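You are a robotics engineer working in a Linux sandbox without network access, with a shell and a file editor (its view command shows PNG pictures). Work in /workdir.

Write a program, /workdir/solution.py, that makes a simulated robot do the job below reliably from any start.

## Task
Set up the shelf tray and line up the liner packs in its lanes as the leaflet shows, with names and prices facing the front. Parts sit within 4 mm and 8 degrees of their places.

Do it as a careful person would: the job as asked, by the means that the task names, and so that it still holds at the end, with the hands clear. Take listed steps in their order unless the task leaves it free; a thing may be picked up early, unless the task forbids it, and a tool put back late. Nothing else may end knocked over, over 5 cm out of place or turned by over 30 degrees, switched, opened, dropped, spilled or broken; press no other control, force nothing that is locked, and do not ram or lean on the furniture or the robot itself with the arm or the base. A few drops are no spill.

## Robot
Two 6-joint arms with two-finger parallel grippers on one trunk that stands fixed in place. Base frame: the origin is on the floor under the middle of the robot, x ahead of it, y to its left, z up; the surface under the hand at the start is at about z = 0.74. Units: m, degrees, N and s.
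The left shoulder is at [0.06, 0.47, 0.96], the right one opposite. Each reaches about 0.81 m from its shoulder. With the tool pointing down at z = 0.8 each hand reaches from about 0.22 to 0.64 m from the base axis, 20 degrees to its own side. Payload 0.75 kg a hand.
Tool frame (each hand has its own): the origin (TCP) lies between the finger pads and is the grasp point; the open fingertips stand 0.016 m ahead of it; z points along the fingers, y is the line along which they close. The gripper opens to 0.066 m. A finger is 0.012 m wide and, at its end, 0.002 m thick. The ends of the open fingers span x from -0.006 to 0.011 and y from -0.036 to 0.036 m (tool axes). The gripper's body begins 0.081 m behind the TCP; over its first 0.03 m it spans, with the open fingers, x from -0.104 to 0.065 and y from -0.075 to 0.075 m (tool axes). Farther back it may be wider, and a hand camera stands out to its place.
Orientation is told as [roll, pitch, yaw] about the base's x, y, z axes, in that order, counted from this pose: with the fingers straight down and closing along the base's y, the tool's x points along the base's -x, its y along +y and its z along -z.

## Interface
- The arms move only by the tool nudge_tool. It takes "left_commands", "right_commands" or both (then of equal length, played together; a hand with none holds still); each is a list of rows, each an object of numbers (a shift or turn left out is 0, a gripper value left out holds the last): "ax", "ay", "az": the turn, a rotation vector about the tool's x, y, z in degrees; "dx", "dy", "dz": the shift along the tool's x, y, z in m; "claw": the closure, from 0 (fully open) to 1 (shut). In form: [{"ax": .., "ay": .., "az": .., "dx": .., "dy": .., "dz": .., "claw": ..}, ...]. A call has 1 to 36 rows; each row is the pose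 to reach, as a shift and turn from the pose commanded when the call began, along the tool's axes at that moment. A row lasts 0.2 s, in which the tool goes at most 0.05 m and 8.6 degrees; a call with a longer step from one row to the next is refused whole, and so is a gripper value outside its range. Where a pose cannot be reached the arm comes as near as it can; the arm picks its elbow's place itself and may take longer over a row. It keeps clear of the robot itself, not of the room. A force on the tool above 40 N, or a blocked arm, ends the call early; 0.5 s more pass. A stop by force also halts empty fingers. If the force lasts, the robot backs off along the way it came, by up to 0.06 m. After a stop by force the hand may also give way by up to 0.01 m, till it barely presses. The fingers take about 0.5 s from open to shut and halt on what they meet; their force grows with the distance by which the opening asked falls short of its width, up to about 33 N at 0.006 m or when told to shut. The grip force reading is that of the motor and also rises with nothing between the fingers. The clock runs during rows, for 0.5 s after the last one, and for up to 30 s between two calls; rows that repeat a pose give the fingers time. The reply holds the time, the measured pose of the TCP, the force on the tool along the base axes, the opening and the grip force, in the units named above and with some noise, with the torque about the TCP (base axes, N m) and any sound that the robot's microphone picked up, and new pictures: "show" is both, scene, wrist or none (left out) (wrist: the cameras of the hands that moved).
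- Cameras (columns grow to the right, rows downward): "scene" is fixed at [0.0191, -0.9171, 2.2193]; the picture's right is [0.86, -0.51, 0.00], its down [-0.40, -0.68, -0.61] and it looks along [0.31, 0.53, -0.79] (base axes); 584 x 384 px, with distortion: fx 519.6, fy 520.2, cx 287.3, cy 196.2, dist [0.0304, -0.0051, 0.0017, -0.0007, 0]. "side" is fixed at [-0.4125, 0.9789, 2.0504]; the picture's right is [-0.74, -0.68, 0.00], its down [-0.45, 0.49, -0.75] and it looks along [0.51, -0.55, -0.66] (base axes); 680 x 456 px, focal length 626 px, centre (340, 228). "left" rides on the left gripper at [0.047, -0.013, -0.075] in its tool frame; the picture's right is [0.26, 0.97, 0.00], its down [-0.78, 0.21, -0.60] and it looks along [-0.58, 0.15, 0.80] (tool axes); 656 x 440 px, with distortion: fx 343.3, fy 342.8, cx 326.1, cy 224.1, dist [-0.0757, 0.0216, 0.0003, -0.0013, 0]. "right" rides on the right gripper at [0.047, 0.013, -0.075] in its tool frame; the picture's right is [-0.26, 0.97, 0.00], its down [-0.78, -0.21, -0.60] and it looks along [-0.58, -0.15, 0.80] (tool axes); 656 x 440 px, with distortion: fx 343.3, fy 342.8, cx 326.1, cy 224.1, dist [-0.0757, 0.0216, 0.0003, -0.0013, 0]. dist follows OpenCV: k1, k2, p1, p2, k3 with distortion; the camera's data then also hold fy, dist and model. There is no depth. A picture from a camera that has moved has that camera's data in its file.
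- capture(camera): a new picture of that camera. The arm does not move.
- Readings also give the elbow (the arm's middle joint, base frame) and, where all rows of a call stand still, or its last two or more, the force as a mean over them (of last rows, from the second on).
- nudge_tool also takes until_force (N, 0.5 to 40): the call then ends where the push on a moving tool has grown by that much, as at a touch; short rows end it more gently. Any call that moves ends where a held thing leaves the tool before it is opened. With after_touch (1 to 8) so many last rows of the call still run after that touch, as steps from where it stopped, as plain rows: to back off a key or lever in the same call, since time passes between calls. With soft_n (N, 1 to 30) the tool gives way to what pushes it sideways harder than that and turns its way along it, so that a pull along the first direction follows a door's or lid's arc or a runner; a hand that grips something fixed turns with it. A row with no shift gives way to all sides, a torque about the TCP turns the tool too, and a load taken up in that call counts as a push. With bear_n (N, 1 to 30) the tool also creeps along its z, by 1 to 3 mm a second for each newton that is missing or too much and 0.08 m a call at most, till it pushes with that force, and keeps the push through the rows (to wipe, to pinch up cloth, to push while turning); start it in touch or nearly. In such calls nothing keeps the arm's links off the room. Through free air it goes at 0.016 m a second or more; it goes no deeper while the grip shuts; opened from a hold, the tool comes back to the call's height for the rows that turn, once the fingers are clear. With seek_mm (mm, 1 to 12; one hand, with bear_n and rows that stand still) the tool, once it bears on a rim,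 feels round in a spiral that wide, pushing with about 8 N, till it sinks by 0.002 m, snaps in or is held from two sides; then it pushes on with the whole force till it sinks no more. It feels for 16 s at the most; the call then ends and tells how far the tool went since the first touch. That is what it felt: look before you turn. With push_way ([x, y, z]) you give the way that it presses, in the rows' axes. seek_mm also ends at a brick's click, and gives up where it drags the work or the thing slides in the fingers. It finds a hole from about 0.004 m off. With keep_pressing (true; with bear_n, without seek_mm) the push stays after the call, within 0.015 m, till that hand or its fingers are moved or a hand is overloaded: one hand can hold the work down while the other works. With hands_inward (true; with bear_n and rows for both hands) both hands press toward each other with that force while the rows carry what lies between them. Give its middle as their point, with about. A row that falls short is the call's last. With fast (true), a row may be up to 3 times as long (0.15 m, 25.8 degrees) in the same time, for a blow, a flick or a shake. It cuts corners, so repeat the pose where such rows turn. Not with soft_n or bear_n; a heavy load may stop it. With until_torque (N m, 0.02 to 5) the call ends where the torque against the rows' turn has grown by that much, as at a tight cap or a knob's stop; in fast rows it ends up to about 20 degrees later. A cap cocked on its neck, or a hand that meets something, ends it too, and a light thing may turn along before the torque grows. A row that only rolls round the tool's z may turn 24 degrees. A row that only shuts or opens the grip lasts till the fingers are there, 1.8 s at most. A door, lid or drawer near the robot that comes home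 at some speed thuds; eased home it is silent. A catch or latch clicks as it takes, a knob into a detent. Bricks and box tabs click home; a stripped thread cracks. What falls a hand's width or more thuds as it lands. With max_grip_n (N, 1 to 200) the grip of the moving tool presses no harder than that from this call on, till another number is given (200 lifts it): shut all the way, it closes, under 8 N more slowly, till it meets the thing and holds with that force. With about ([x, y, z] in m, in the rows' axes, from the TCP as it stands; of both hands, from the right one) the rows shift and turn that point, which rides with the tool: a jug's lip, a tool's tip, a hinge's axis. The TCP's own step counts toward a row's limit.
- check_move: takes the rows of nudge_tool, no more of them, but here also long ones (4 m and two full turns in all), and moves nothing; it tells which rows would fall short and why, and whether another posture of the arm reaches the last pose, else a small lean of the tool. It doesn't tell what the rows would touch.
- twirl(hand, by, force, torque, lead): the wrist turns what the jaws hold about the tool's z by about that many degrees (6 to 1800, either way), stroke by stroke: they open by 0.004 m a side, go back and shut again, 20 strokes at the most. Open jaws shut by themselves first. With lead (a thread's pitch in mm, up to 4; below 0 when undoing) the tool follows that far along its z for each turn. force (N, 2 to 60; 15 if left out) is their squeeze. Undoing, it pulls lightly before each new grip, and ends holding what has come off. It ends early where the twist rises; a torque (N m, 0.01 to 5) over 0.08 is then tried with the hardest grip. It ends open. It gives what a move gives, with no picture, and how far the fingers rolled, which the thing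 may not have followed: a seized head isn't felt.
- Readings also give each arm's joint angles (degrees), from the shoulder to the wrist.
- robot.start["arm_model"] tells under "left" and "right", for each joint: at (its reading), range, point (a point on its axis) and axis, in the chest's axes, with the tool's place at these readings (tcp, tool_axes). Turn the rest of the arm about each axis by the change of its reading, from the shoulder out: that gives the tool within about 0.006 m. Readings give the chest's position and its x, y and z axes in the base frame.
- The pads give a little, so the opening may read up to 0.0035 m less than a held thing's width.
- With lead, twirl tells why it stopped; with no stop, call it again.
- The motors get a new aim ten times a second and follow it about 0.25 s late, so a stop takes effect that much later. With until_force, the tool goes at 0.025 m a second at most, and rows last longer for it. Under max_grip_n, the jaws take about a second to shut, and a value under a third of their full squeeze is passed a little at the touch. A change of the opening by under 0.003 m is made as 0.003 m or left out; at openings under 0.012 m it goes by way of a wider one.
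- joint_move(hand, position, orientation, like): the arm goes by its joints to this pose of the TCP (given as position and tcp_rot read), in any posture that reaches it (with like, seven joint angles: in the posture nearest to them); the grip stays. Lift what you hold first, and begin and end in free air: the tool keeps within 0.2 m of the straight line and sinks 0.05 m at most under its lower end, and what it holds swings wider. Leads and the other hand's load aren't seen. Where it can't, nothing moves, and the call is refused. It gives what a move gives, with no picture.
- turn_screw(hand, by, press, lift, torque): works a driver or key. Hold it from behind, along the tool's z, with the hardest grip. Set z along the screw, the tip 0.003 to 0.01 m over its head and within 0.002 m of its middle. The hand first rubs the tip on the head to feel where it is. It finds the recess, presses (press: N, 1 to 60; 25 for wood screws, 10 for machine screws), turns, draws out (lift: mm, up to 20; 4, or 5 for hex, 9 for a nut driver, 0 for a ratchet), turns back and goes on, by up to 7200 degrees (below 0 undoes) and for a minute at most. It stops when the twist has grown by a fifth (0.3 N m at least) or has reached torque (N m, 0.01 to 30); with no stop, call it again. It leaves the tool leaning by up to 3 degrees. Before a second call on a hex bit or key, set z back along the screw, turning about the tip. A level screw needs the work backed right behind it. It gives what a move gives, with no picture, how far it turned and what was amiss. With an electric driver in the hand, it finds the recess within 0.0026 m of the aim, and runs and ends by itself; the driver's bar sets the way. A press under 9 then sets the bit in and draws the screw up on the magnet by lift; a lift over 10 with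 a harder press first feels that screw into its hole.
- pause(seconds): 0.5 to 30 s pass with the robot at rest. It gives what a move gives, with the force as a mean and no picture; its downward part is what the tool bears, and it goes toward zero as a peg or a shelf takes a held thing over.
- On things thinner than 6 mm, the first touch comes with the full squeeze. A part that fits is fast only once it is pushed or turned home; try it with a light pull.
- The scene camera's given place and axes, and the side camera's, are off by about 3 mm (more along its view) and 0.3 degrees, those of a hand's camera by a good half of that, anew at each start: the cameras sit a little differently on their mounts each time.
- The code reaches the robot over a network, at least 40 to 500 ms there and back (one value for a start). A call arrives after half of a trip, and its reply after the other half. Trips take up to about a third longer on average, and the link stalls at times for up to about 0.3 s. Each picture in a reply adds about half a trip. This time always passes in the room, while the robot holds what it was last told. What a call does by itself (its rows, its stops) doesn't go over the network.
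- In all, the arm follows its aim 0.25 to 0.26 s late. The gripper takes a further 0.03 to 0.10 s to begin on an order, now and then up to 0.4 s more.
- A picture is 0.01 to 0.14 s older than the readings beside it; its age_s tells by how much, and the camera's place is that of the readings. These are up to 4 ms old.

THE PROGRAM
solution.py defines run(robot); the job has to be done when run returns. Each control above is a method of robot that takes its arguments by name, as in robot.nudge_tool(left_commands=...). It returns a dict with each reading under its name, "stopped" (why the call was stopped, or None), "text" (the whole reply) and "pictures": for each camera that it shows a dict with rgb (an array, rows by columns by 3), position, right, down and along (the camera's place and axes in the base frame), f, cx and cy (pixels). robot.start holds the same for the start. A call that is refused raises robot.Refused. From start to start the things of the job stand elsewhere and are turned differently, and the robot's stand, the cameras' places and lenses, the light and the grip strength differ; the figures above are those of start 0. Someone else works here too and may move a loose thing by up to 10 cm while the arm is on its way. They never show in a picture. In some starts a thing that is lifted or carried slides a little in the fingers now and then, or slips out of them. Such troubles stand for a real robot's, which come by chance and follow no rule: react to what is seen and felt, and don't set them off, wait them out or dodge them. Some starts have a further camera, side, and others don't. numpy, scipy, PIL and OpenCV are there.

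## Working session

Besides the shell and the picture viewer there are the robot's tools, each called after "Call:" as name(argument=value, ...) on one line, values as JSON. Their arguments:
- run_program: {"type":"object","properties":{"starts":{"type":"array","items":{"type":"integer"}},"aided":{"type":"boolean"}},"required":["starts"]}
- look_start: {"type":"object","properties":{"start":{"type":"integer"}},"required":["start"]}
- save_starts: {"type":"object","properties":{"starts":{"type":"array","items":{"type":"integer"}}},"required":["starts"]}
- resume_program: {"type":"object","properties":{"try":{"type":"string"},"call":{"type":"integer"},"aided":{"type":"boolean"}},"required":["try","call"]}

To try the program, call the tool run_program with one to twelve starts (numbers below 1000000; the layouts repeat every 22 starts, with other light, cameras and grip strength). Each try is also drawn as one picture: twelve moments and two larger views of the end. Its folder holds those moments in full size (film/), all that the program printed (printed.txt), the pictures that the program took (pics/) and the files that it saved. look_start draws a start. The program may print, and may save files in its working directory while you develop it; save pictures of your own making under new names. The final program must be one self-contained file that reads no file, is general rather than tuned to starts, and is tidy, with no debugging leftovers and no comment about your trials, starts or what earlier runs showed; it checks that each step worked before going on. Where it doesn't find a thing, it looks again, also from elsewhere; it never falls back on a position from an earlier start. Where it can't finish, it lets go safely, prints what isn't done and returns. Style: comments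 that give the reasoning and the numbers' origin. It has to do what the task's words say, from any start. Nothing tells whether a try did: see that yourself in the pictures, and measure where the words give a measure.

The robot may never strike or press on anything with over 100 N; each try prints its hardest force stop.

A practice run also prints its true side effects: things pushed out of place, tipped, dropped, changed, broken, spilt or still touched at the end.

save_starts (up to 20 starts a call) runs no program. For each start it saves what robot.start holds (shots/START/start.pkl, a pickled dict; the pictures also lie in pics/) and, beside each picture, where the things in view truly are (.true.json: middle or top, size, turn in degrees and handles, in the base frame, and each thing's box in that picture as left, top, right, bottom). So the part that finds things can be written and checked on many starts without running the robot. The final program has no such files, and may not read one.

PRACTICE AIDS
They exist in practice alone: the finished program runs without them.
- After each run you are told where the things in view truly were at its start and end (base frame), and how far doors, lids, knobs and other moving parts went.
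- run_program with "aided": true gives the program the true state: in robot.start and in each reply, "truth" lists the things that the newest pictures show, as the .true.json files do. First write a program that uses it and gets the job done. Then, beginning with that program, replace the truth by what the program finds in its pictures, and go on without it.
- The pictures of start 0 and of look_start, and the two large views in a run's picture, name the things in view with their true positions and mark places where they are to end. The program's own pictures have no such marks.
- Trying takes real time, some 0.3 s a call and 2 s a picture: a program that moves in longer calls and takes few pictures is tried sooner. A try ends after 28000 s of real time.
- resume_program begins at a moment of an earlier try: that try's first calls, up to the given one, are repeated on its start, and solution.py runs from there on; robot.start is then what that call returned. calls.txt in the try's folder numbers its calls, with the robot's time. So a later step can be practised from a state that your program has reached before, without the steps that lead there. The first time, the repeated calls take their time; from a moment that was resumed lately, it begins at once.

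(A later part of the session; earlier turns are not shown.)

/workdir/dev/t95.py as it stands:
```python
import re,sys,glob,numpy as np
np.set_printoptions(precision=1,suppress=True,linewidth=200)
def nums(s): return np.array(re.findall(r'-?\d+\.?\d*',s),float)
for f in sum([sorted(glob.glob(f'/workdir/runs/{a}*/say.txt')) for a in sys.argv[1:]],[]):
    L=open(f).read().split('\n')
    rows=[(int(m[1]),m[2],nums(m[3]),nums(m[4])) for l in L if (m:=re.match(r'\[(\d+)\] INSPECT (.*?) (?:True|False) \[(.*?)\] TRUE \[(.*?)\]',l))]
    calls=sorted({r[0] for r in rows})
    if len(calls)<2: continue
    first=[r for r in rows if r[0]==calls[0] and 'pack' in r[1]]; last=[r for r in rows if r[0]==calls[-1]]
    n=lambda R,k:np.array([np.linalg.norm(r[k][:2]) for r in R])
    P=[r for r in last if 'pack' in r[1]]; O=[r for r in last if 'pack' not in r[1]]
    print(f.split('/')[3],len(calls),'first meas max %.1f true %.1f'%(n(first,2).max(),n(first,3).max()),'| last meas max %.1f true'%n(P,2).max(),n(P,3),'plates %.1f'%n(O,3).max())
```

Call:
run_program(starts=[83,84,85,86,87,88,89,90,91,92,93,94], aided=true)

```text
start 83: the program ran to its end; ended at 1895 s after 826 calls; force stops 0; side effects: none; picture: runs/044_start83/film.png
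truly, at the start (base frame, m): lane divider middle [0.588, -0.11, 0.769], turned -90.0 degrees; lane divider middle [0.588, -0.16, 0.769], turned -90.0 degrees; lane divider middle [0.588, -0.21, 0.769], turned -90.0 degrees; tall back plate middle [0.588, -0.264, 0.783], turned 0.0 degrees; low front fence middle [0.588, -0.32, 0.767], turned 0.0 degrees; plain liner pack middle [0.641, 0.413, 0.778], turned 152.0 degrees; plain liner pack middle [0.658, 0.215, 0.778], turned -86.0 degrees; plain liner pack middle [0.553, 0.32, 0.778], turned -90.0 degrees; plain liner pack middle [0.448, 0.32, 0.778], turned -93.0 degrees; price ticket middle [0.418, -0.26, 0.766], turned -90.0 degrees; rose liner pack middle [0.658, 0.32, 0.778], turned -96.0 degrees; rose liner pack middle [0.553, 0.425, 0.778], turned -92.0 degrees; rose liner pack middle [0.567, 0.221, 0.778], turned -20.0 degrees; rose liner pack middle [0.448, 0.215, 0.778], turned -96.0 degrees; price ticket middle [0.418, -0.15, 0.766], turned -90.0 degrees; shelf tray middle [0.55, 0.05, 0.757], turned -90.0 degrees
truly, at the end (base frame, m): lane divider middle [0.556, 0.052, 0.775], turned -90.0 degrees; lane divider middle [0.557, 0.141, 0.775], turned -90.0 degrees; lane divider middle [0.555, -0.036, 0.775], turned -90.0 degrees; tall back plate middle [0.686, 0.051, 0.789], turned 90.0 degrees; low front fence middle [0.428, 0.051, 0.773], turned 90.0 degrees; plain liner pack middle [0.526, 0.094, 0.784], turned -90.0 degrees; plain liner pack middle [0.468, 0.094, 0.784], turned -89.0 degrees; plain liner pack middle [0.584, 0.096, 0.784], turned -89.0 degrees; plain liner pack middle [0.645, 0.096, 0.784], turned -90.0 degrees; price ticket middle [0.412, 0.095, 0.772], turned -90.0 degrees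; rose liner pack middle [0.468, 0.008, 0.784], turned -90.0 degrees; rose liner pack middle [0.587, 0.005, 0.784], turned -90.0 degrees; rose liner pack middle [0.528, 0.006, 0.784], turned -90.0 degrees; rose liner pack middle [0.645, 0.006, 0.784], turned -90.0 degrees; price ticket middle [0.412, 0.008, 0.772], turned -90.0 degrees; security tag middle [0.248, -0.64, 0.75], turned -110.0 degrees
All parts are in their places.
calls 826 time 1894.5 cpu 88

start 84: the program ran to its end; ended at 2049 s after 864 calls; force stops 0; side effects: none; picture: runs/044_start84/film.png
truly, at the start (base frame, m): lane divider middle [0.588, -0.16, 0.769], turned -90.0 degrees; lane divider middle [0.588, -0.21, 0.769], turned -90.0 degrees; lane divider middle [0.588, -0.26, 0.769], turned -90.0 degrees; tall back plate middle [0.588, -0.314, 0.783], turned 0.0 degrees; low front fence middle [0.588, -0.37, 0.767], turned 0.0 degrees; plain liner pack middle [0.652, 0.363, 0.778], turned -37.0 degrees; plain liner pack middle [0.658, 0.165, 0.778], turned -86.0 degrees; plain liner pack middle [0.553, 0.27, 0.778], turned -90.0 degrees; plain liner pack middle [0.448, 0.27, 0.778], turned -93.0 degrees; price ticket middle [0.418, -0.31, 0.766], turned -90.0 degrees; rose liner pack middle [0.674, 0.259, 0.778], turned 168.0 degrees; rose liner pack middle [0.553, 0.375, 0.778], turned -92.0 degrees; rose liner pack middle [0.553, 0.165, 0.778], turned -91.0 degrees; rose liner pack middle [0.448, 0.165, 0.778], turned -96.0 degrees; price ticket middle [0.418, -0.2, 0.766], turned -90.0 degrees; shelf tray middle [0.55, 0.0, 0.757], turned -90.0 degrees
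truly, at the end (base frame, m): lane divider middle [0.558, 0.091, 0.775], turned -90.0 degrees; lane divider middle [0.557, 0.002, 0.775], turned -90.0 degrees; lane divider middle [0.557, -0.086, 0.775], turned -90.0 degrees; tall back plate middle [0.686, 0.002, 0.789], turned 90.0 degrees; low front fence middle [0.429, 0.002, 0.773], turned 90.0 degrees; plain liner pack middle [0.528, 0.045, 0.784], turned -90.0 degrees; plain liner pack middle [0.472, 0.044, 0.784], turned -89.0 degrees; plain liner pack middle [0.648, 0.045, 0.784], turned -89.0 degrees; plain liner pack middle [0.585, 0.045, 0.784], turned -90.0 degrees; price ticket middle [0.413, 0.047, 0.772], turned -90.0 degrees; rose liner pack middle [0.469, -0.043, 0.784], turned -89.0 degrees; rose liner pack middle [0.528, -0.043, 0.784], turned -90.0 degrees; rose liner pack middle [0.587, -0.044, 0.784], turned -90.0 degrees; rose liner pack middle [0.646, -0.043, 0.784], turned -90.0 degrees; price ticket middle [0.413, -0.042, 0.772], turned -90.0 degrees; security tag middle [0.248, -0.69, 0.75], turned -110.0 degrees
All parts are in their places.
calls 864 time 2049.4 cpu 80

start 85: the program ran to its end; ended at 2038 s after 788 calls; force stops 0; side effects: none; picture: runs/044_start85/film.png
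truly, at the start (base frame, m): lane divider middle [0.588, -0.16, 0.769], turned -90.0 degrees; lane divider middle [0.588, -0.21, 0.769], turned -90.0 degrees; lane divider middle [0.588, -0.26, 0.769], turned -90.0 degrees; tall back plate middle [0.588, -0.313, 0.783], turned 0.0 degrees; low front fence middle [0.588, -0.37, 0.767], turned 0.0 degrees; plain liner pack middle [0.658, 0.375, 0.778], turned -86.0 degrees; plain liner pack middle [0.658, 0.165, 0.778], turned -86.0 degrees; plain liner pack middle [0.539, 0.26, 0.778], turned -140.0 degrees; plain liner pack middle [0.448, 0.27, 0.778], turned -93.0 degrees; price ticket middle [0.418, -0.31, 0.766], turned -90.0 degrees; rose liner pack middle [0.658, 0.27, 0.778], turned -96.0 degrees; rose liner pack middle [0.548, 0.392, 0.778], turned -64.0 degrees; rose liner pack middle [0.553, 0.165, 0.778], turned -91.0 degrees; rose liner pack middle [0.448, 0.165, 0.778], turned -96.0 degrees; price ticket middle [0.418, -0.2, 0.766], turned -90.0 degrees
truly, at the end (base frame, m): lane divider middle [0.556, 0.088, 0.775], turned -90.0 degrees; lane divider middle [0.555, 0.0, 0.775], turned -90.0 degrees; lane divider middle [0.556, -0.088, 0.775], turned -90.0 degrees; tall back plate middle [0.685, 0.001, 0.789], turned 90.0 degrees; low front fence middle [0.428, -0.001, 0.773], turned 90.0 degrees; plain liner pack middle [0.527, 0.044, 0.784], turned -89.0 degrees; plain liner pack middle [0.467, 0.044, 0.784], turned -89.0 degrees; plain liner pack middle [0.585, 0.043, 0.784], turned -90.0 degrees; plain liner pack middle [0.643, 0.044, 0.784], turned -89.0 degrees; price ticket middle [0.412, 0.044, 0.772], turned -90.0 degrees; rose liner pack middle [0.467, -0.046, 0.784], turned -90.0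 degrees; rose liner pack middle [0.526, -0.044, 0.784], turned -90.0 degrees; rose liner pack middle [0.585, -0.045, 0.784], turned -89.0 degrees; rose liner pack middle [0.644, -0.044, 0.784], turned -89.0 degrees; price ticket middle [0.412, -0.044, 0.772], turned -90.0 degrees; security tag middle [0.248, -0.69, 0.75], turned -110.0 degrees
[542] !! stopped: stopped in row 8 (left hand): the held thing left the tool; the commanded pose is now the measured one
[542] FORGET rose pack[548,396,772,-63] held
All parts are in their places.
calls 788 time 2037.4 cpu 78

start 86: the program ran to its end; ended at 1862 s after 781 calls; force stops 0; side effects: none; picture: runs/044_start86/film.png
truly, at the start (base frame, m): lane divider middle [0.588, -0.11, 0.769], turned -90.0 degrees; lane divider middle [0.588, -0.16, 0.769], turned -90.0 degrees; lane divider middle [0.588, -0.21, 0.769], turned -90.0 degrees; tall back plate middle [0.588, -0.264, 0.783], turned 0.0 degrees; low front fence middle [0.588, -0.32, 0.767], turned 0.0 degrees; plain liner pack middle [0.658, 0.425, 0.778], turned -86.0 degrees; plain liner pack middle [0.658, 0.215, 0.778], turned -86.0 degrees; plain liner pack middle [0.553, 0.32, 0.778], turned -90.0 degrees; plain liner pack middle [0.448, 0.32, 0.778], turned -93.0 degrees; price ticket middle [0.418, -0.26, 0.766], turned -90.0 degrees; rose liner pack middle [0.658, 0.32, 0.778], turned -96.0 degrees; rose liner pack middle [0.553, 0.425, 0.778], turned -92.0 degrees; rose liner pack middle [0.553, 0.215, 0.778], turned -91.0 degrees; rose liner pack middle [0.448, 0.215, 0.778], turned -96.0 degrees; price ticket middle [0.418, -0.15, 0.766], turned -90.0 degrees; shelf tray middle [0.55, 0.05, 0.757], turned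 -90.0 degrees
truly, at the end (base frame, m): lane divider middle [0.558, 0.14, 0.775], turned 90.0 degrees; lane divider middle [0.557, 0.051, 0.775], turned -90.0 degrees; lane divider middle [0.557, -0.038, 0.775], turned -90.0 degrees; tall back plate middle [0.687, 0.051, 0.789], turned 90.0 degrees; low front fence middle [0.43, 0.049, 0.773], turned 90.0 degrees; plain liner pack middle [0.528, 0.093, 0.784], turned -89.0 degrees; plain liner pack middle [0.471, 0.094, 0.784], turned -89.0 degrees; plain liner pack middle [0.646, 0.094, 0.784], turned -89.0 degrees; plain liner pack middle [0.587, 0.092, 0.784], turned -89.0 degrees; price ticket middle [0.414, 0.093, 0.772], turned -90.0 degrees; rose liner pack middle [0.47, 0.005, 0.784], turned -89.0 degrees; rose liner pack middle [0.586, 0.005, 0.784], turned -89.0 degrees; rose liner pack middle [0.645, 0.007, 0.784], turned -89.0 degrees; rose liner pack middle [0.528, 0.005, 0.784], turned -89.0 degrees; price ticket middle [0.414, 0.007, 0.772], turned -90.0 degrees; security tag middle [0.248, -0.64, 0.75], turned -110.0 degrees
All parts are in their places.
calls 781 time 1862.1 cpu 77

start 87: the program ran to its end; ended at 2006 s after 822 calls; force stops 0; side effects: none; picture: runs/044_start87/film.png
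truly, at the start (base frame, m): lane divider middle [0.588, -0.11, 0.769], turned -90.0 degrees; lane divider middle [0.588, -0.16, 0.769], turned -90.0 degrees; lane divider middle [0.588, -0.21, 0.769], turned -90.0 degrees; tall back plate middle [0.588, -0.264, 0.783], turned 0.0 degrees; low front fence middle [0.588, -0.32, 0.767], turned 0.0 degrees; plain liner pack middle [0.658, 0.425, 0.778], turned -86.0 degrees; plain liner pack middle [0.658, 0.215, 0.778], turned -86.0 degrees; plain liner pack middle [0.553, 0.32, 0.778], turned -90.0 degrees; plain liner pack middle [0.448, 0.32, 0.778], turned -93.0 degrees; price ticket middle [0.418, -0.26, 0.766], turned -90.0 degrees; rose liner pack middle [0.658, 0.32, 0.778], turned -96.0 degrees; rose liner pack middle [0.553, 0.425, 0.778], turned -92.0 degrees; rose liner pack middle [0.553, 0.215, 0.778], turned -91.0 degrees; rose liner pack middle [0.448, 0.215, 0.778], turned -96.0 degrees; price ticket middle [0.418, -0.15, 0.766], turned -90.0 degrees; security tag middle [0.248, -0.64, 0.75], turned -110.0 degrees
truly, at the end (base frame, m): lane divider middle [0.558, 0.137, 0.775], turned 90.0 degrees; lane divider middle [0.558, 0.049, 0.775], turned -90.0 degrees; lane divider middle [0.558, -0.039, 0.775], turned -90.0 degrees; tall back plate middle [0.688, 0.049, 0.789], turned 90.0 degrees; low front fence middle [0.431, 0.049, 0.773], turned 90.0 degrees; plain liner pack middle [0.53, 0.092, 0.784], turned -90.0 degrees; plain liner pack middle [0.47, 0.093, 0.784], turned -89.0 degrees; plain liner pack middle [0.589, 0.092, 0.784], turned -90.0 degrees; plain liner pack middle [0.648, 0.091, 0.784], turned -90.0 degrees; price ticket middle [0.415, 0.093, 0.772], turned -90.0 degrees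; rose liner pack middle [0.471, 0.003, 0.784], turned -90.0 degrees; rose liner pack middle [0.53, 0.005, 0.784], turned -90.0 degrees; rose liner pack middle [0.646, 0.004, 0.784], turned -90.0 degrees; rose liner pack middle [0.588, 0.003, 0.784], turned -90.0 degrees; price ticket middle [0.415, 0.006, 0.772], turned -90.0 degrees; security tag middle [0.248, -0.64, 0.75], turned -110.0 degrees
All parts are in their places.
calls 822 time 2005.5 cpu 76

start 88: the program ran to its end; ended at 2162 s after 841 calls; force stops 0; side effects: none; picture: runs/044_start88/film.png
truly, at the start (base frame, m): lane divider middle [0.588, -0.11, 0.769], turned -90.0 degrees; lane divider middle [0.588, -0.16, 0.769], turned -90.0 degrees; lane divider middle [0.588, -0.21, 0.769], turned -90.0 degrees; tall back plate middle [0.588, -0.264, 0.783], turned 0.0 degrees; low front fence middle [0.588, -0.32, 0.767], turned 0.0 degrees; plain liner pack middle [0.641, 0.423, 0.778], turned -109.0 degrees; plain liner pack middle [0.658, 0.215, 0.778], turned -86.0 degrees; plain liner pack middle [0.553, 0.32, 0.778], turned -90.0 degrees; plain liner pack middle [0.434, 0.328, 0.778], turned 33.0 degrees; price ticket middle [0.418, -0.26, 0.766], turned -90.0 degrees; rose liner pack middle [0.658, 0.32, 0.778], turned -96.0 degrees; rose liner pack middle [0.553, 0.425, 0.778], turned -92.0 degrees; rose liner pack middle [0.553, 0.215, 0.778], turned -91.0 degrees; rose liner pack middle [0.448, 0.215, 0.778], turned -96.0 degrees; price ticket middle [0.418, -0.15, 0.766], turned -90.0 degrees; security tag middle [0.248, -0.64, 0.75], turned -110.0 degrees
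truly, at the end (base frame, m): lane divider middle [0.557, 0.052, 0.775], turned -90.0 degrees; lane divider middle [0.559, 0.141, 0.775], turned -90.0 degrees; lane divider middle [0.558, -0.036, 0.775], turned -90.0 degrees; tall back plate middle [0.687, 0.051, 0.789], turned 90.0 degrees; low front fence middle [0.43, 0.052, 0.773], turned 90.0 degrees; plain liner pack middle [0.53, 0.096, 0.784], turned -88.0 degrees; plain liner pack middle [0.47, 0.097, 0.784], turned -90.0 degrees; plain liner pack middle [0.646, 0.097, 0.784], turned -89.0 degrees; plain liner pack middle [0.587, 0.095, 0.784], turned -90.0 degrees; price ticket middle [0.414, 0.097, 0.772], turned -90.0 degrees; rose liner pack middle [0.47, 0.008, 0.784], turned -90.0 degrees; rose liner pack middle [0.528, 0.007, 0.784], turned -90.0 degrees; rose liner pack middle [0.587, 0.008, 0.784], turned -90.0 degrees; rose liner pack middle [0.646, 0.007, 0.784], turned -90.0 degrees; price ticket middle [0.414, 0.008, 0.772], turned -90.0 degrees; security tag middle [0.248, -0.64, 0.75], turned -110.0 degrees
All parts are in their places.
calls 841 time 2161.4 cpu 75

start 89: the program ran to its end; ended at 2100 s after 931 calls; force stops 0; side effects: none; picture: runs/044_start89/film.png
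truly, at the start (base frame, m): lane divider middle [0.588, -0.16, 0.769], turned -90.0 degrees; lane divider middle [0.588, -0.21, 0.769], turned -90.0 degrees; lane divider middle [0.588, -0.26, 0.769], turned -90.0 degrees; tall back plate middle [0.588, -0.314, 0.783], turned 0.0 degrees; low front fence middle [0.588, -0.37, 0.767], turned 0.0 degrees; plain liner pack middle [0.656, 0.391, 0.778], turned 136.0 degrees; plain liner pack middle [0.658, 0.165, 0.778], turned -86.0 degrees; plain liner pack middle [0.561, 0.28, 0.778], turned 83.0 degrees; plain liner pack middle [0.448, 0.27, 0.778], turned -93.0 degrees; price ticket middle [0.418, -0.31, 0.766], turned -90.0 degrees; rose liner pack middle [0.658, 0.27, 0.778], turned -96.0 degrees; rose liner pack middle [0.569, 0.384, 0.778], turned 87.0 degrees; rose liner pack middle [0.553, 0.165, 0.778], turned -91.0 degrees; rose liner pack middle [0.448, 0.165, 0.778], turned -96.0 degrees; price ticket middle [0.418, -0.2, 0.766], turned -90.0 degrees; shelf tray middle [0.55, 0.0, 0.757], turned -90.0 degrees
truly, at the end (base frame, m): lane divider middle [0.556, 0.09, 0.775], turned -89.0 degrees; lane divider middle [0.558, 0.002, 0.775], turned -90.0 degrees; lane divider middle [0.557, -0.086, 0.775], turned 90.0 degrees; tall back plate middle [0.686, 0.004, 0.789], turned 90.0 degrees; low front fence middle [0.429, 0.001, 0.773], turned -90.0 degrees; plain liner pack middle [0.528, 0.046, 0.784], turned -89.0 degrees; plain liner pack middle [0.468, 0.045, 0.784], turned -89.0 degrees; plain liner pack middle [0.587, 0.046, 0.784], turned -90.0 degrees; plain liner pack middle [0.646, 0.046, 0.784], turned -89.0 degrees; price ticket middle [0.413, 0.045, 0.772], turned -90.0 degrees;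 rose liner pack middle [0.47, -0.042, 0.784], turned -89.0 degrees; rose liner pack middle [0.528, -0.044, 0.784], turned -89.0 degrees; rose liner pack middle [0.647, -0.042, 0.784], turned -90.0 degrees; rose liner pack middle [0.588, -0.04, 0.784], turned -89.0 degrees; price ticket middle [0.415, -0.043, 0.772], turned -90.0 degrees; security tag middle [0.248, -0.69, 0.75], turned -110.0 degrees
All parts are in their places.
calls 931 time 2099.9 cpu 98

start 90: the program ran to its end; ended at 2270 s after 856 calls; force stops 0; side effects: none; picture: runs/044_start90/film.png
truly, at the start (base frame, m): lane divider middle [0.588, -0.16, 0.769], turned -90.0 degrees; lane divider middle [0.588, -0.21, 0.769], turned -90.0 degrees; lane divider middle [0.588, -0.26, 0.769], turned -90.0 degrees; tall back plate middle [0.588, -0.314, 0.783], turned 0.0 degrees; low front fence middle [0.588, -0.37, 0.767], turned 0.0 degrees; plain liner pack middle [0.658, 0.375, 0.778], turned -86.0 degrees; plain liner pack middle [0.666, 0.16, 0.778], turned -168.0 degrees; plain liner pack middle [0.557, 0.26, 0.778], turned 127.0 degrees; plain liner pack middle [0.461, 0.273, 0.778], turned -119.0 degrees; price ticket middle [0.418, -0.31, 0.766], turned -90.0 degrees; rose liner pack middle [0.658, 0.27, 0.778], turned -96.0 degrees; rose liner pack middle [0.57, 0.392, 0.778], turned 134.0 degrees; rose liner pack middle [0.553, 0.165, 0.778], turned -91.0 degrees; rose liner pack middle [0.448, 0.165, 0.778], turned -96.0 degrees; price ticket middle [0.418, -0.2, 0.766], turned -90.0 degrees; shelf tray middle [0.55, 0.0, 0.757], turned -90.0 degrees
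truly, at the end (base frame, m): lane divider middle [0.558, 0.086, 0.775], turned -90.0 degrees; lane divider middle [0.56, -0.002, 0.775], turned -90.0 degrees; lane divider middle [0.558, -0.091, 0.775], turned -90.0 degrees; tall back plate middle [0.688, -0.001, 0.789], turned 90.0 degrees; low front fence middle [0.431, -0.003, 0.773], turned 90.0 degrees; plain liner pack middle [0.529, 0.042, 0.784], turned -90.0 degrees; plain liner pack middle [0.47, 0.044, 0.784], turned -90.0 degrees; plain liner pack middle [0.588, 0.04, 0.784], turned -90.0 degrees; plain liner pack middle [0.649, 0.041, 0.784], turned -90.0 degrees; price ticket middle [0.415, 0.042, 0.772], turned -90.0 degrees; rose liner pack middle [0.47, -0.046, 0.784], turned -89.0 degrees; rose liner pack middle [0.648, -0.046, 0.784], turned -90.0 degrees; rose liner pack middle [0.589, -0.047, 0.784], turned -90.0 degrees; rose liner pack middle [0.531, -0.045, 0.784], turned -90.0 degrees; price ticket middle [0.415, -0.047, 0.772], turned -90.0 degrees; security tag middle [0.248, -0.69, 0.75], turned -110.0 degrees
All parts are in their places.
calls 856 time 2269.3 cpu 94

start 91: the program ran to its end; ended at 2320 s after 977 calls; force stops 0; side effects: none; picture: runs/044_start91/film.png
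truly, at the start (base frame, m): lane divider middle [0.588, -0.16, 0.769], turned -90.0 degrees; lane divider middle [0.588, -0.21, 0.769], turned -90.0 degrees; lane divider middle [0.588, -0.26, 0.769], turned -90.0 degrees; tall back plate middle [0.588, -0.313, 0.783], turned 0.0 degrees; low front fence middle [0.588, -0.37, 0.767], turned 0.0 degrees; plain liner pack middle [0.658, 0.375, 0.778], turned -86.0 degrees; plain liner pack middle [0.658, 0.165, 0.778], turned -86.0 degrees; plain liner pack middle [0.553, 0.27, 0.778], turned -90.0 degrees; plain liner pack middle [0.448, 0.27, 0.778], turned -93.0 degrees; price ticket middle [0.418, -0.31, 0.766], turned -90.0 degrees; rose liner pack middle [0.658, 0.27, 0.778], turned -96.0 degrees; rose liner pack middle [0.553, 0.375, 0.778], turned -92.0 degrees; rose liner pack middle [0.552, 0.145, 0.778], turned 173.0 degrees; rose liner pack middle [0.448, 0.165, 0.778], turned -96.0 degrees; price ticket middle [0.418, -0.2, 0.766], turned -90.0 degrees; shelf tray middle [0.55, 0.0, 0.757], turned -90.0 degrees
truly, at the end (base frame, m): lane divider middle [0.559, 0.087, 0.775], turned -90.0 degrees; lane divider middle [0.559, -0.001, 0.775], turned -90.0 degrees; lane divider middle [0.558, -0.089, 0.775], turned -90.0 degrees; tall back plate middle [0.688, 0.0, 0.789], turned 90.0 degrees; low front fence middle [0.431, -0.001, 0.773], turned 90.0 degrees; plain liner pack middle [0.528, 0.043, 0.784], turned -89.0 degrees; plain liner pack middle [0.47, 0.043, 0.784], turned -90.0 degrees; plain liner pack middle [0.648, 0.042, 0.784], turned -90.0 degrees; plain liner pack middle [0.587, 0.042, 0.784], turned -89.0 degrees; price ticket middle [0.415, 0.043, 0.772], turned -90.0 degrees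; rose liner pack middle [0.472, -0.046, 0.784], turned -90.0 degrees; rose liner pack middle [0.589, -0.046, 0.784], turned -90.0 degrees; rose liner pack middle [0.648, -0.045, 0.784], turned -90.0 degrees; rose liner pack middle [0.53, -0.046, 0.784], turned -90.0 degrees; price ticket middle [0.415, -0.045, 0.772], turned -90.0 degrees; security tag middle [0.248, -0.69, 0.75], turned -110.0 degrees
[401] FORGET plain pack[659,158,748,-86] 
[405] FORGET rose pack[659,264,748,-96] 
[405] FORGET rose pack[553,369,748,-91] 
[405] FORGET rose pack[448,158,748,-97] 
[405] FORGET rose pack[553,137,748,172] 
[405] FORGET plain pack[640,103,784,-84] 
[405] FREE HANDS after Stuck('the plain pack is out of reach')
[434] FORGET plain pack[640,104,784,-84] 
[434] FORGET rose pack[658,263,748,-96] 
[434] FORGET rose pack[552,138,748,174] 
[434] FORGET rose pack[447,157,748,-96] 
[434] FORGET rose pack[552,369,748,-90] 
[434] FREE HANDS after Stuck('the plain pack is out of reach')
All parts are in their places.
calls 977 time 2319.7 cpu 158

start 92: the program ran to its end; ended at 1899 s after 814 calls; force stops 0; side effects: none; picture: runs/044_start92/film.png
truly, at the start (base frame, m): lane divider middle [0.588, -0.11, 0.769], turned -90.0 degrees; lane divider middle [0.588, -0.16, 0.769], turned -90.0 degrees; lane divider middle [0.588, -0.21, 0.769], turned -90.0 degrees; tall back plate middle [0.588, -0.264, 0.783], turned 0.0 degrees; low front fence middle [0.588, -0.32, 0.767], turned 0.0 degrees; plain liner pack middle [0.658, 0.425, 0.778], turned -86.0 degrees; plain liner pack middle [0.632, 0.226, 0.778], turned -176.0 degrees; plain liner pack middle [0.568, 0.319, 0.778], turned -156.0 degrees; plain liner pack middle [0.434, 0.328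, 0.778], turned -120.0 degrees; price ticket middle [0.418, -0.26, 0.766], turned -90.0 degrees; rose liner pack middle [0.658, 0.32, 0.778], turned -96.0 degrees; rose liner pack middle [0.542, 0.444, 0.778], turned -37.0 degrees; rose liner pack middle [0.553, 0.215, 0.778], turned -91.0 degrees; rose liner pack middle [0.448, 0.215, 0.778], turned -96.0 degrees; price ticket middle [0.418, -0.15, 0.766], turned -90.0 degrees; security tag middle [0.248, -0.64, 0.75], turned -110.0 degrees
truly, at the end (base frame, m): lane divider middle [0.559, 0.047, 0.775], turned -91.0 degrees; lane divider middle [0.558, -0.039, 0.775], turned -91.0 degrees; lane divider middle [0.561, 0.136, 0.775], turned -91.0 degrees; tall back plate middle [0.688, 0.048, 0.789], turned 89.0 degrees; low front fence middle [0.431, 0.049, 0.773], turned 89.0 degrees; plain liner pack middle [0.529, 0.093, 0.784], turned -90.0 degrees; plain liner pack middle [0.47, 0.093, 0.784], turned -90.0 degrees; plain liner pack middle [0.588, 0.092, 0.784], turned -90.0 degrees; plain liner pack middle [0.647, 0.091, 0.784], turned -90.0 degrees; price ticket middle [0.415, 0.095, 0.772], turned -91.0 degrees; rose liner pack middle [0.47, 0.005, 0.784], turned -90.0 degrees; rose liner pack middle [0.587, 0.003, 0.784], turned -91.0 degrees; rose liner pack middle [0.647, 0.002, 0.784], turned -91.0 degrees; rose liner pack middle [0.529, 0.004, 0.784], turned -90.0 degrees; price ticket middle [0.415, 0.007, 0.772], turned -91.0 degrees; security tag middle [0.248, -0.64, 0.75], turned -110.0 degrees
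[284] FORGET plain pack[433,330,748,-121] 
[371] !! stopped: stopped in row 7 (left hand): the held thing left the tool; the commanded pose is now the measured one
[371] FORGET plain pack[631,229,830,-177] held
All parts are in their places.
calls 814 time 1898.7 cpu 89

start 93: the program ran to its end; ended at 2020 s after 898 calls; force stops 0; side effects: none; picture: runs/044_start93/film.png
truly, at the start (base frame, m): lane divider middle [0.588, -0.11, 0.769], turned -90.0 degrees; lane divider middle [0.588, -0.16, 0.769], turned -90.0 degrees; lane divider middle [0.588, -0.21, 0.769], turned -90.0 degrees; tall back plate middle [0.588, -0.264, 0.783], turned 0.0 degrees; low front fence middle [0.588, -0.32, 0.767], turned 0.0 degrees; plain liner pack middle [0.658, 0.425, 0.778], turned -86.0 degrees; plain liner pack middle [0.64, 0.22, 0.778], turned 49.0 degrees; plain liner pack middle [0.553, 0.329, 0.778], turned -44.0 degrees; plain liner pack middle [0.448, 0.32, 0.778], turned -93.0 degrees; price ticket middle [0.418, -0.26, 0.766], turned -90.0 degrees; rose liner pack middle [0.675, 0.312, 0.778], turned -169.0 degrees; rose liner pack middle [0.553, 0.425, 0.778], turned -92.0 degrees; rose liner pack middle [0.553, 0.215, 0.778], turned -91.0 degrees; rose liner pack middle [0.448, 0.215, 0.778], turned -96.0 degrees; price ticket middle [0.418, -0.15, 0.766], turned -90.0 degrees; shelf tray middle [0.55, 0.05, 0.757], turned -90.0 degrees
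truly, at the end (base frame, m): lane divider middle [0.559, 0.137, 0.775], turned -90.0 degrees; lane divider middle [0.56, 0.049, 0.775], turned -90.0 degrees; lane divider middle [0.558, -0.039, 0.775], turned -90.0 degrees; tall back plate middle [0.689, 0.048, 0.789], turned 90.0 degrees; low front fence middle [0.432, 0.049, 0.773], turned 90.0 degrees; plain liner pack middle [0.531, 0.093, 0.784], turned -90.0 degrees; plain liner pack middle [0.471, 0.092, 0.784], turned -90.0 degrees; plain liner pack middle [0.647, 0.092, 0.784], turned -90.0 degrees; plain liner pack middle [0.589, 0.092, 0.784], turned -90.0 degrees; price ticket middle [0.416, 0.094, 0.772], turned -90.0 degrees; rose liner pack middle [0.471, 0.006, 0.784], turned -90.0 degrees; rose liner pack middle [0.589, 0.004, 0.784], turned -90.0 degrees; rose liner pack middle [0.648, 0.003, 0.784], turned -90.0 degrees; rose liner pack middle [0.53, 0.005, 0.784], turned -90.0 degrees; price ticket middle [0.416, 0.006, 0.772], turned -90.0 degrees; security tag middle [0.248, -0.64, 0.75], turned -110.0 degrees
All parts are in their places.
calls 898 time 2019.7 cpu 82

start 94: the program ran to its end; ended at 1952 s after 862 calls; force stops 0; side effects: none; picture: runs/044_start94/film.png
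truly, at the start (base frame, m): lane divider middle [0.588, -0.11, 0.769], turned -90.0 degrees; lane divider middle [0.588, -0.16, 0.769], turned -90.0 degrees; lane divider middle [0.588, -0.21, 0.769], turned -90.0 degrees; tall back plate middle [0.588, -0.264, 0.783], turned 0.0 degrees; low front fence middle [0.588, -0.32, 0.767], turned 0.0 degrees; plain liner pack middle [0.658, 0.425, 0.778], turned -86.0 degrees; plain liner pack middle [0.658, 0.215, 0.778], turned -86.0 degrees; plain liner pack middle [0.553, 0.32, 0.778], turned -90.0 degrees; plain liner pack middle [0.448, 0.32, 0.778], turned -93.0 degrees; price ticket middle [0.418, -0.26, 0.766], turned -90.0 degrees; rose liner pack middle [0.658, 0.32, 0.778], turned -96.0 degrees; rose liner pack middle [0.553, 0.425, 0.778], turned -92.0 degrees; rose liner pack middle [0.572, 0.226, 0.778], turned -149.0 degrees; rose liner pack middle [0.448, 0.215, 0.778], turned -96.0 degrees; price ticket middle [0.418, -0.15, 0.766], turned -90.0 degrees; security tag middle [0.248, -0.64, 0.75], turned -110.0 degrees
truly, at the end (base frame, m): lane divider middle [0.559, 0.051, 0.775], turned -90.0 degrees; lane divider middle [0.559, -0.037, 0.775], turned -90.0 degrees; lane divider middle [0.557, 0.139, 0.775], turned -90.0 degrees; tall back plate middle [0.688, 0.051, 0.789], turned 90.0 degrees; low front fence middle [0.431, 0.05, 0.773], turned 90.0 degrees; plain liner pack middle [0.528, 0.094, 0.784], turned -90.0 degrees; plain liner pack middle [0.469, 0.095, 0.784], turned -89.0 degrees; plain liner pack middle [0.588, 0.096, 0.784], turned -89.0 degrees; plain liner pack middle [0.646, 0.093, 0.784], turned -89.0 degrees; price ticket middle [0.414, 0.094, 0.772], turned -90.0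 degrees; rose liner pack middle [0.47, 0.008, 0.784], turned -90.0 degrees; rose liner pack middle [0.529, 0.007, 0.784], turned -90.0 degrees; rose liner pack middle [0.647, 0.007, 0.784], turned -90.0 degrees; rose liner pack middle [0.587, 0.006, 0.784], turned -90.0 degrees; price ticket middle [0.415, 0.007, 0.772], turned -90.0 degrees; security tag middle [0.248, -0.64, 0.75], turned -110.0 degrees
All parts are in their places.
calls 862 time 1951.6 cpu 81
```

```bash
cd /workdir && python3 dev/t95.py 044 && python3 dev/t108.py 044 && awk -F'[][]' '($2>=385 && $2<=520)' runs/044_start91/say.txt | grep -v "  fit " | cut -c1-200; ls runs/044_start91/film runs/044_start91/states | head -60 | tr '\n' ' '
```

```text
044_start83 2 first meas max 1.5 true 2.3 | last meas max 1.8 true [1.3 2.9 2.  1.3 1.3 1.8 0.9 1.3] plates 1.2
044_start84 3 first meas max 3.1 true 3.8 | last meas max 3.1 true [1.6 3.  1.3 3.4 1.3 2.  1.  0.9] plates 1.0
044_start85 2 first meas max 1.6 true 2.2 | last meas max 1.5 true [2.  1.4 0.4 0.4 1.  1.1 0.6 1.8] plates 2.2
044_start86 2 first meas max 2.5 true 3.3 | last meas max 2.5 true [1.  2.3 1.3 1.6 2.3 2.  1.  1. ] plates 2.2
044_start87 2 first meas max 2.3 true 2.2 | last meas max 2.6 true [2.2 1.2 1.3 0.4 2.2 2.  0.4 1.9] plates 2.0
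044_start88 2 first meas max 2.0 true 2.1 | last meas max 1.7 true [2.2 2.2 0.4 0.9 2.2 1.8 1.8 0.4] plates 1.0
044_start89 2 first meas max 2.2 true 1.9 | last meas max 2.3 true [1.  0.8 0.6 1.8 0.2 2.2 1.9 0.6] plates 2.0
044_start90 2 first meas max 2.1 true 1.8 | last meas max 2.7 true [1.2 2.8 1.6 2.3 1.  1.1 1.3 1.4] plates 1.4
044_start91 2 first meas max 1.6 true 1.8 | last meas max 1.7 true [1.2 2.2 1.6 0.4 0.2 0.8 0.9 1.8] plates 2.0
044_start92 2 first meas max 1.6 true 2.3 | last meas max 1.8 true [2.7 2.7 2.5 2.7 1.6 2.3 1.4 1.3] plates 2.3
044_start93 2 first meas max 1.8 true 2.3 | last meas max 1.7 true [2.3 1.4 0.4 1.3 2.1 1.1 0.6 1.3] plates 2.0
044_start94 2 first meas max 2.5 true 2.4 | last meas max 2.3 true [3.  1.1 2.  1.4 1.  2.  0.6 1.3] plates 2.2
[391]    measure l False plain pack[659,158,748,-86]  true-est [ -7.8 -78.2   0.5] yaw -83.0 tilt 0
[393]   picked False gap 66.1
[393] grasp L plain pack[659,158,748,-86] tip [ 0.   0.  32.4] tilt 24 lean -14 cam 0.4
[395]    measure l False plain pack[659,158,748,-86]  true-est [ -7.8 -78.2   0.5] yaw -83.0 tilt 0
[397]    measure l False plain pack[659,158,748,-86]  true-est [ -7.8 -78.2   0.5] yaw -83.0 tilt 0
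[399]    measure l False plain pack[659,158,748,-86]  true-est [ -7.8 -78.2   0.5] yaw -83.0 tilt 0
[401]    measure l False plain pack[659,158,748,-86]  true-est [ -7.8 -78.2   0.5] yaw -83.0 tilt 0
[401] FORGET plain pack[659,158,748,-86] 
[401]   picked False gap 66.1
[405] survey -> 15 missing []
[405] FORGET rose pack[659,264,748,-96] 
[405] FORGET rose pack[553,369,748,-91] 
[405] FORGET rose pack[448,158,748,-97] 
[405] FORGET rose pack[553,137,748,172] 
[405] FORGET plain pack[640,103,784,-84] 
[405] FREE HANDS after Stuck('the plain pack is out of reach')
[434] survey -> 15 missing []
[434] FORGET plain pack[640,104,784,-84] 
[434] FORGET rose pack[658,263,748,-96] 
[434] FORGET rose pack[552,138,748,174] 
[434] FORGET rose pack[447,157,748,-96] 
[434] FORGET rose pack[552,369,748,-90] 
[434] FREE HANDS after Stuck('the plain pack is out of reach')
[471] survey -> 15 missing []
[471] grasp L rose pack[554,138,748,174] tip [ 0.  0. 39.] tilt -24 lean 0 cam 0.4
[484]  put at [ 54.1 343.5  -0.4] tip [ 0.9  0.  37.7] tilt -24 lean -0 cam 0.4
[496]   released rose pack[478,336,748,89] true-est [1.  8.  0.3] yaw 90.0 tilt 0
[496] grasp L plain pack[653,73,748,-84] tip [ 0.   0.  32.4] tilt 48 lean 10 cam -0.7
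[498]    measure l False plain pack[653,73,748,-84]  true-est [-2.1  6.9  0.5] yaw -83.0 tilt 0
[509]  put at [  8.  254.   -0.2] tip [-0.6 -0.  32.2] tilt 48 lean 8 cam -0.7
[512]    measure l False plain pack[434,247,833,1] held true-est [ 1.4  7.1 -0.9] yaw 4.0 tilt 0
runs/044_start91/film: 00_0s.png 01_65s.png 02_117s.png 03_226s.png 04_362s.png 05_570s.png 06_783s.png 07_1079s.png 08_1331s.png 09_1645s.png 10_1927s.png 11_2320s.png  runs/044_start91/states: 146.pkl 211.pkl 237.pkl 265.pkl 316.pkl 350.pkl 384.pkl 565.pkl 643.pkl 693.pkl 70.pkl 746.pkl 816.pkl 838.pkl 864.pkl 89.pkl 891.pkl 920.pkl 947.pkl 976.pkl 
```

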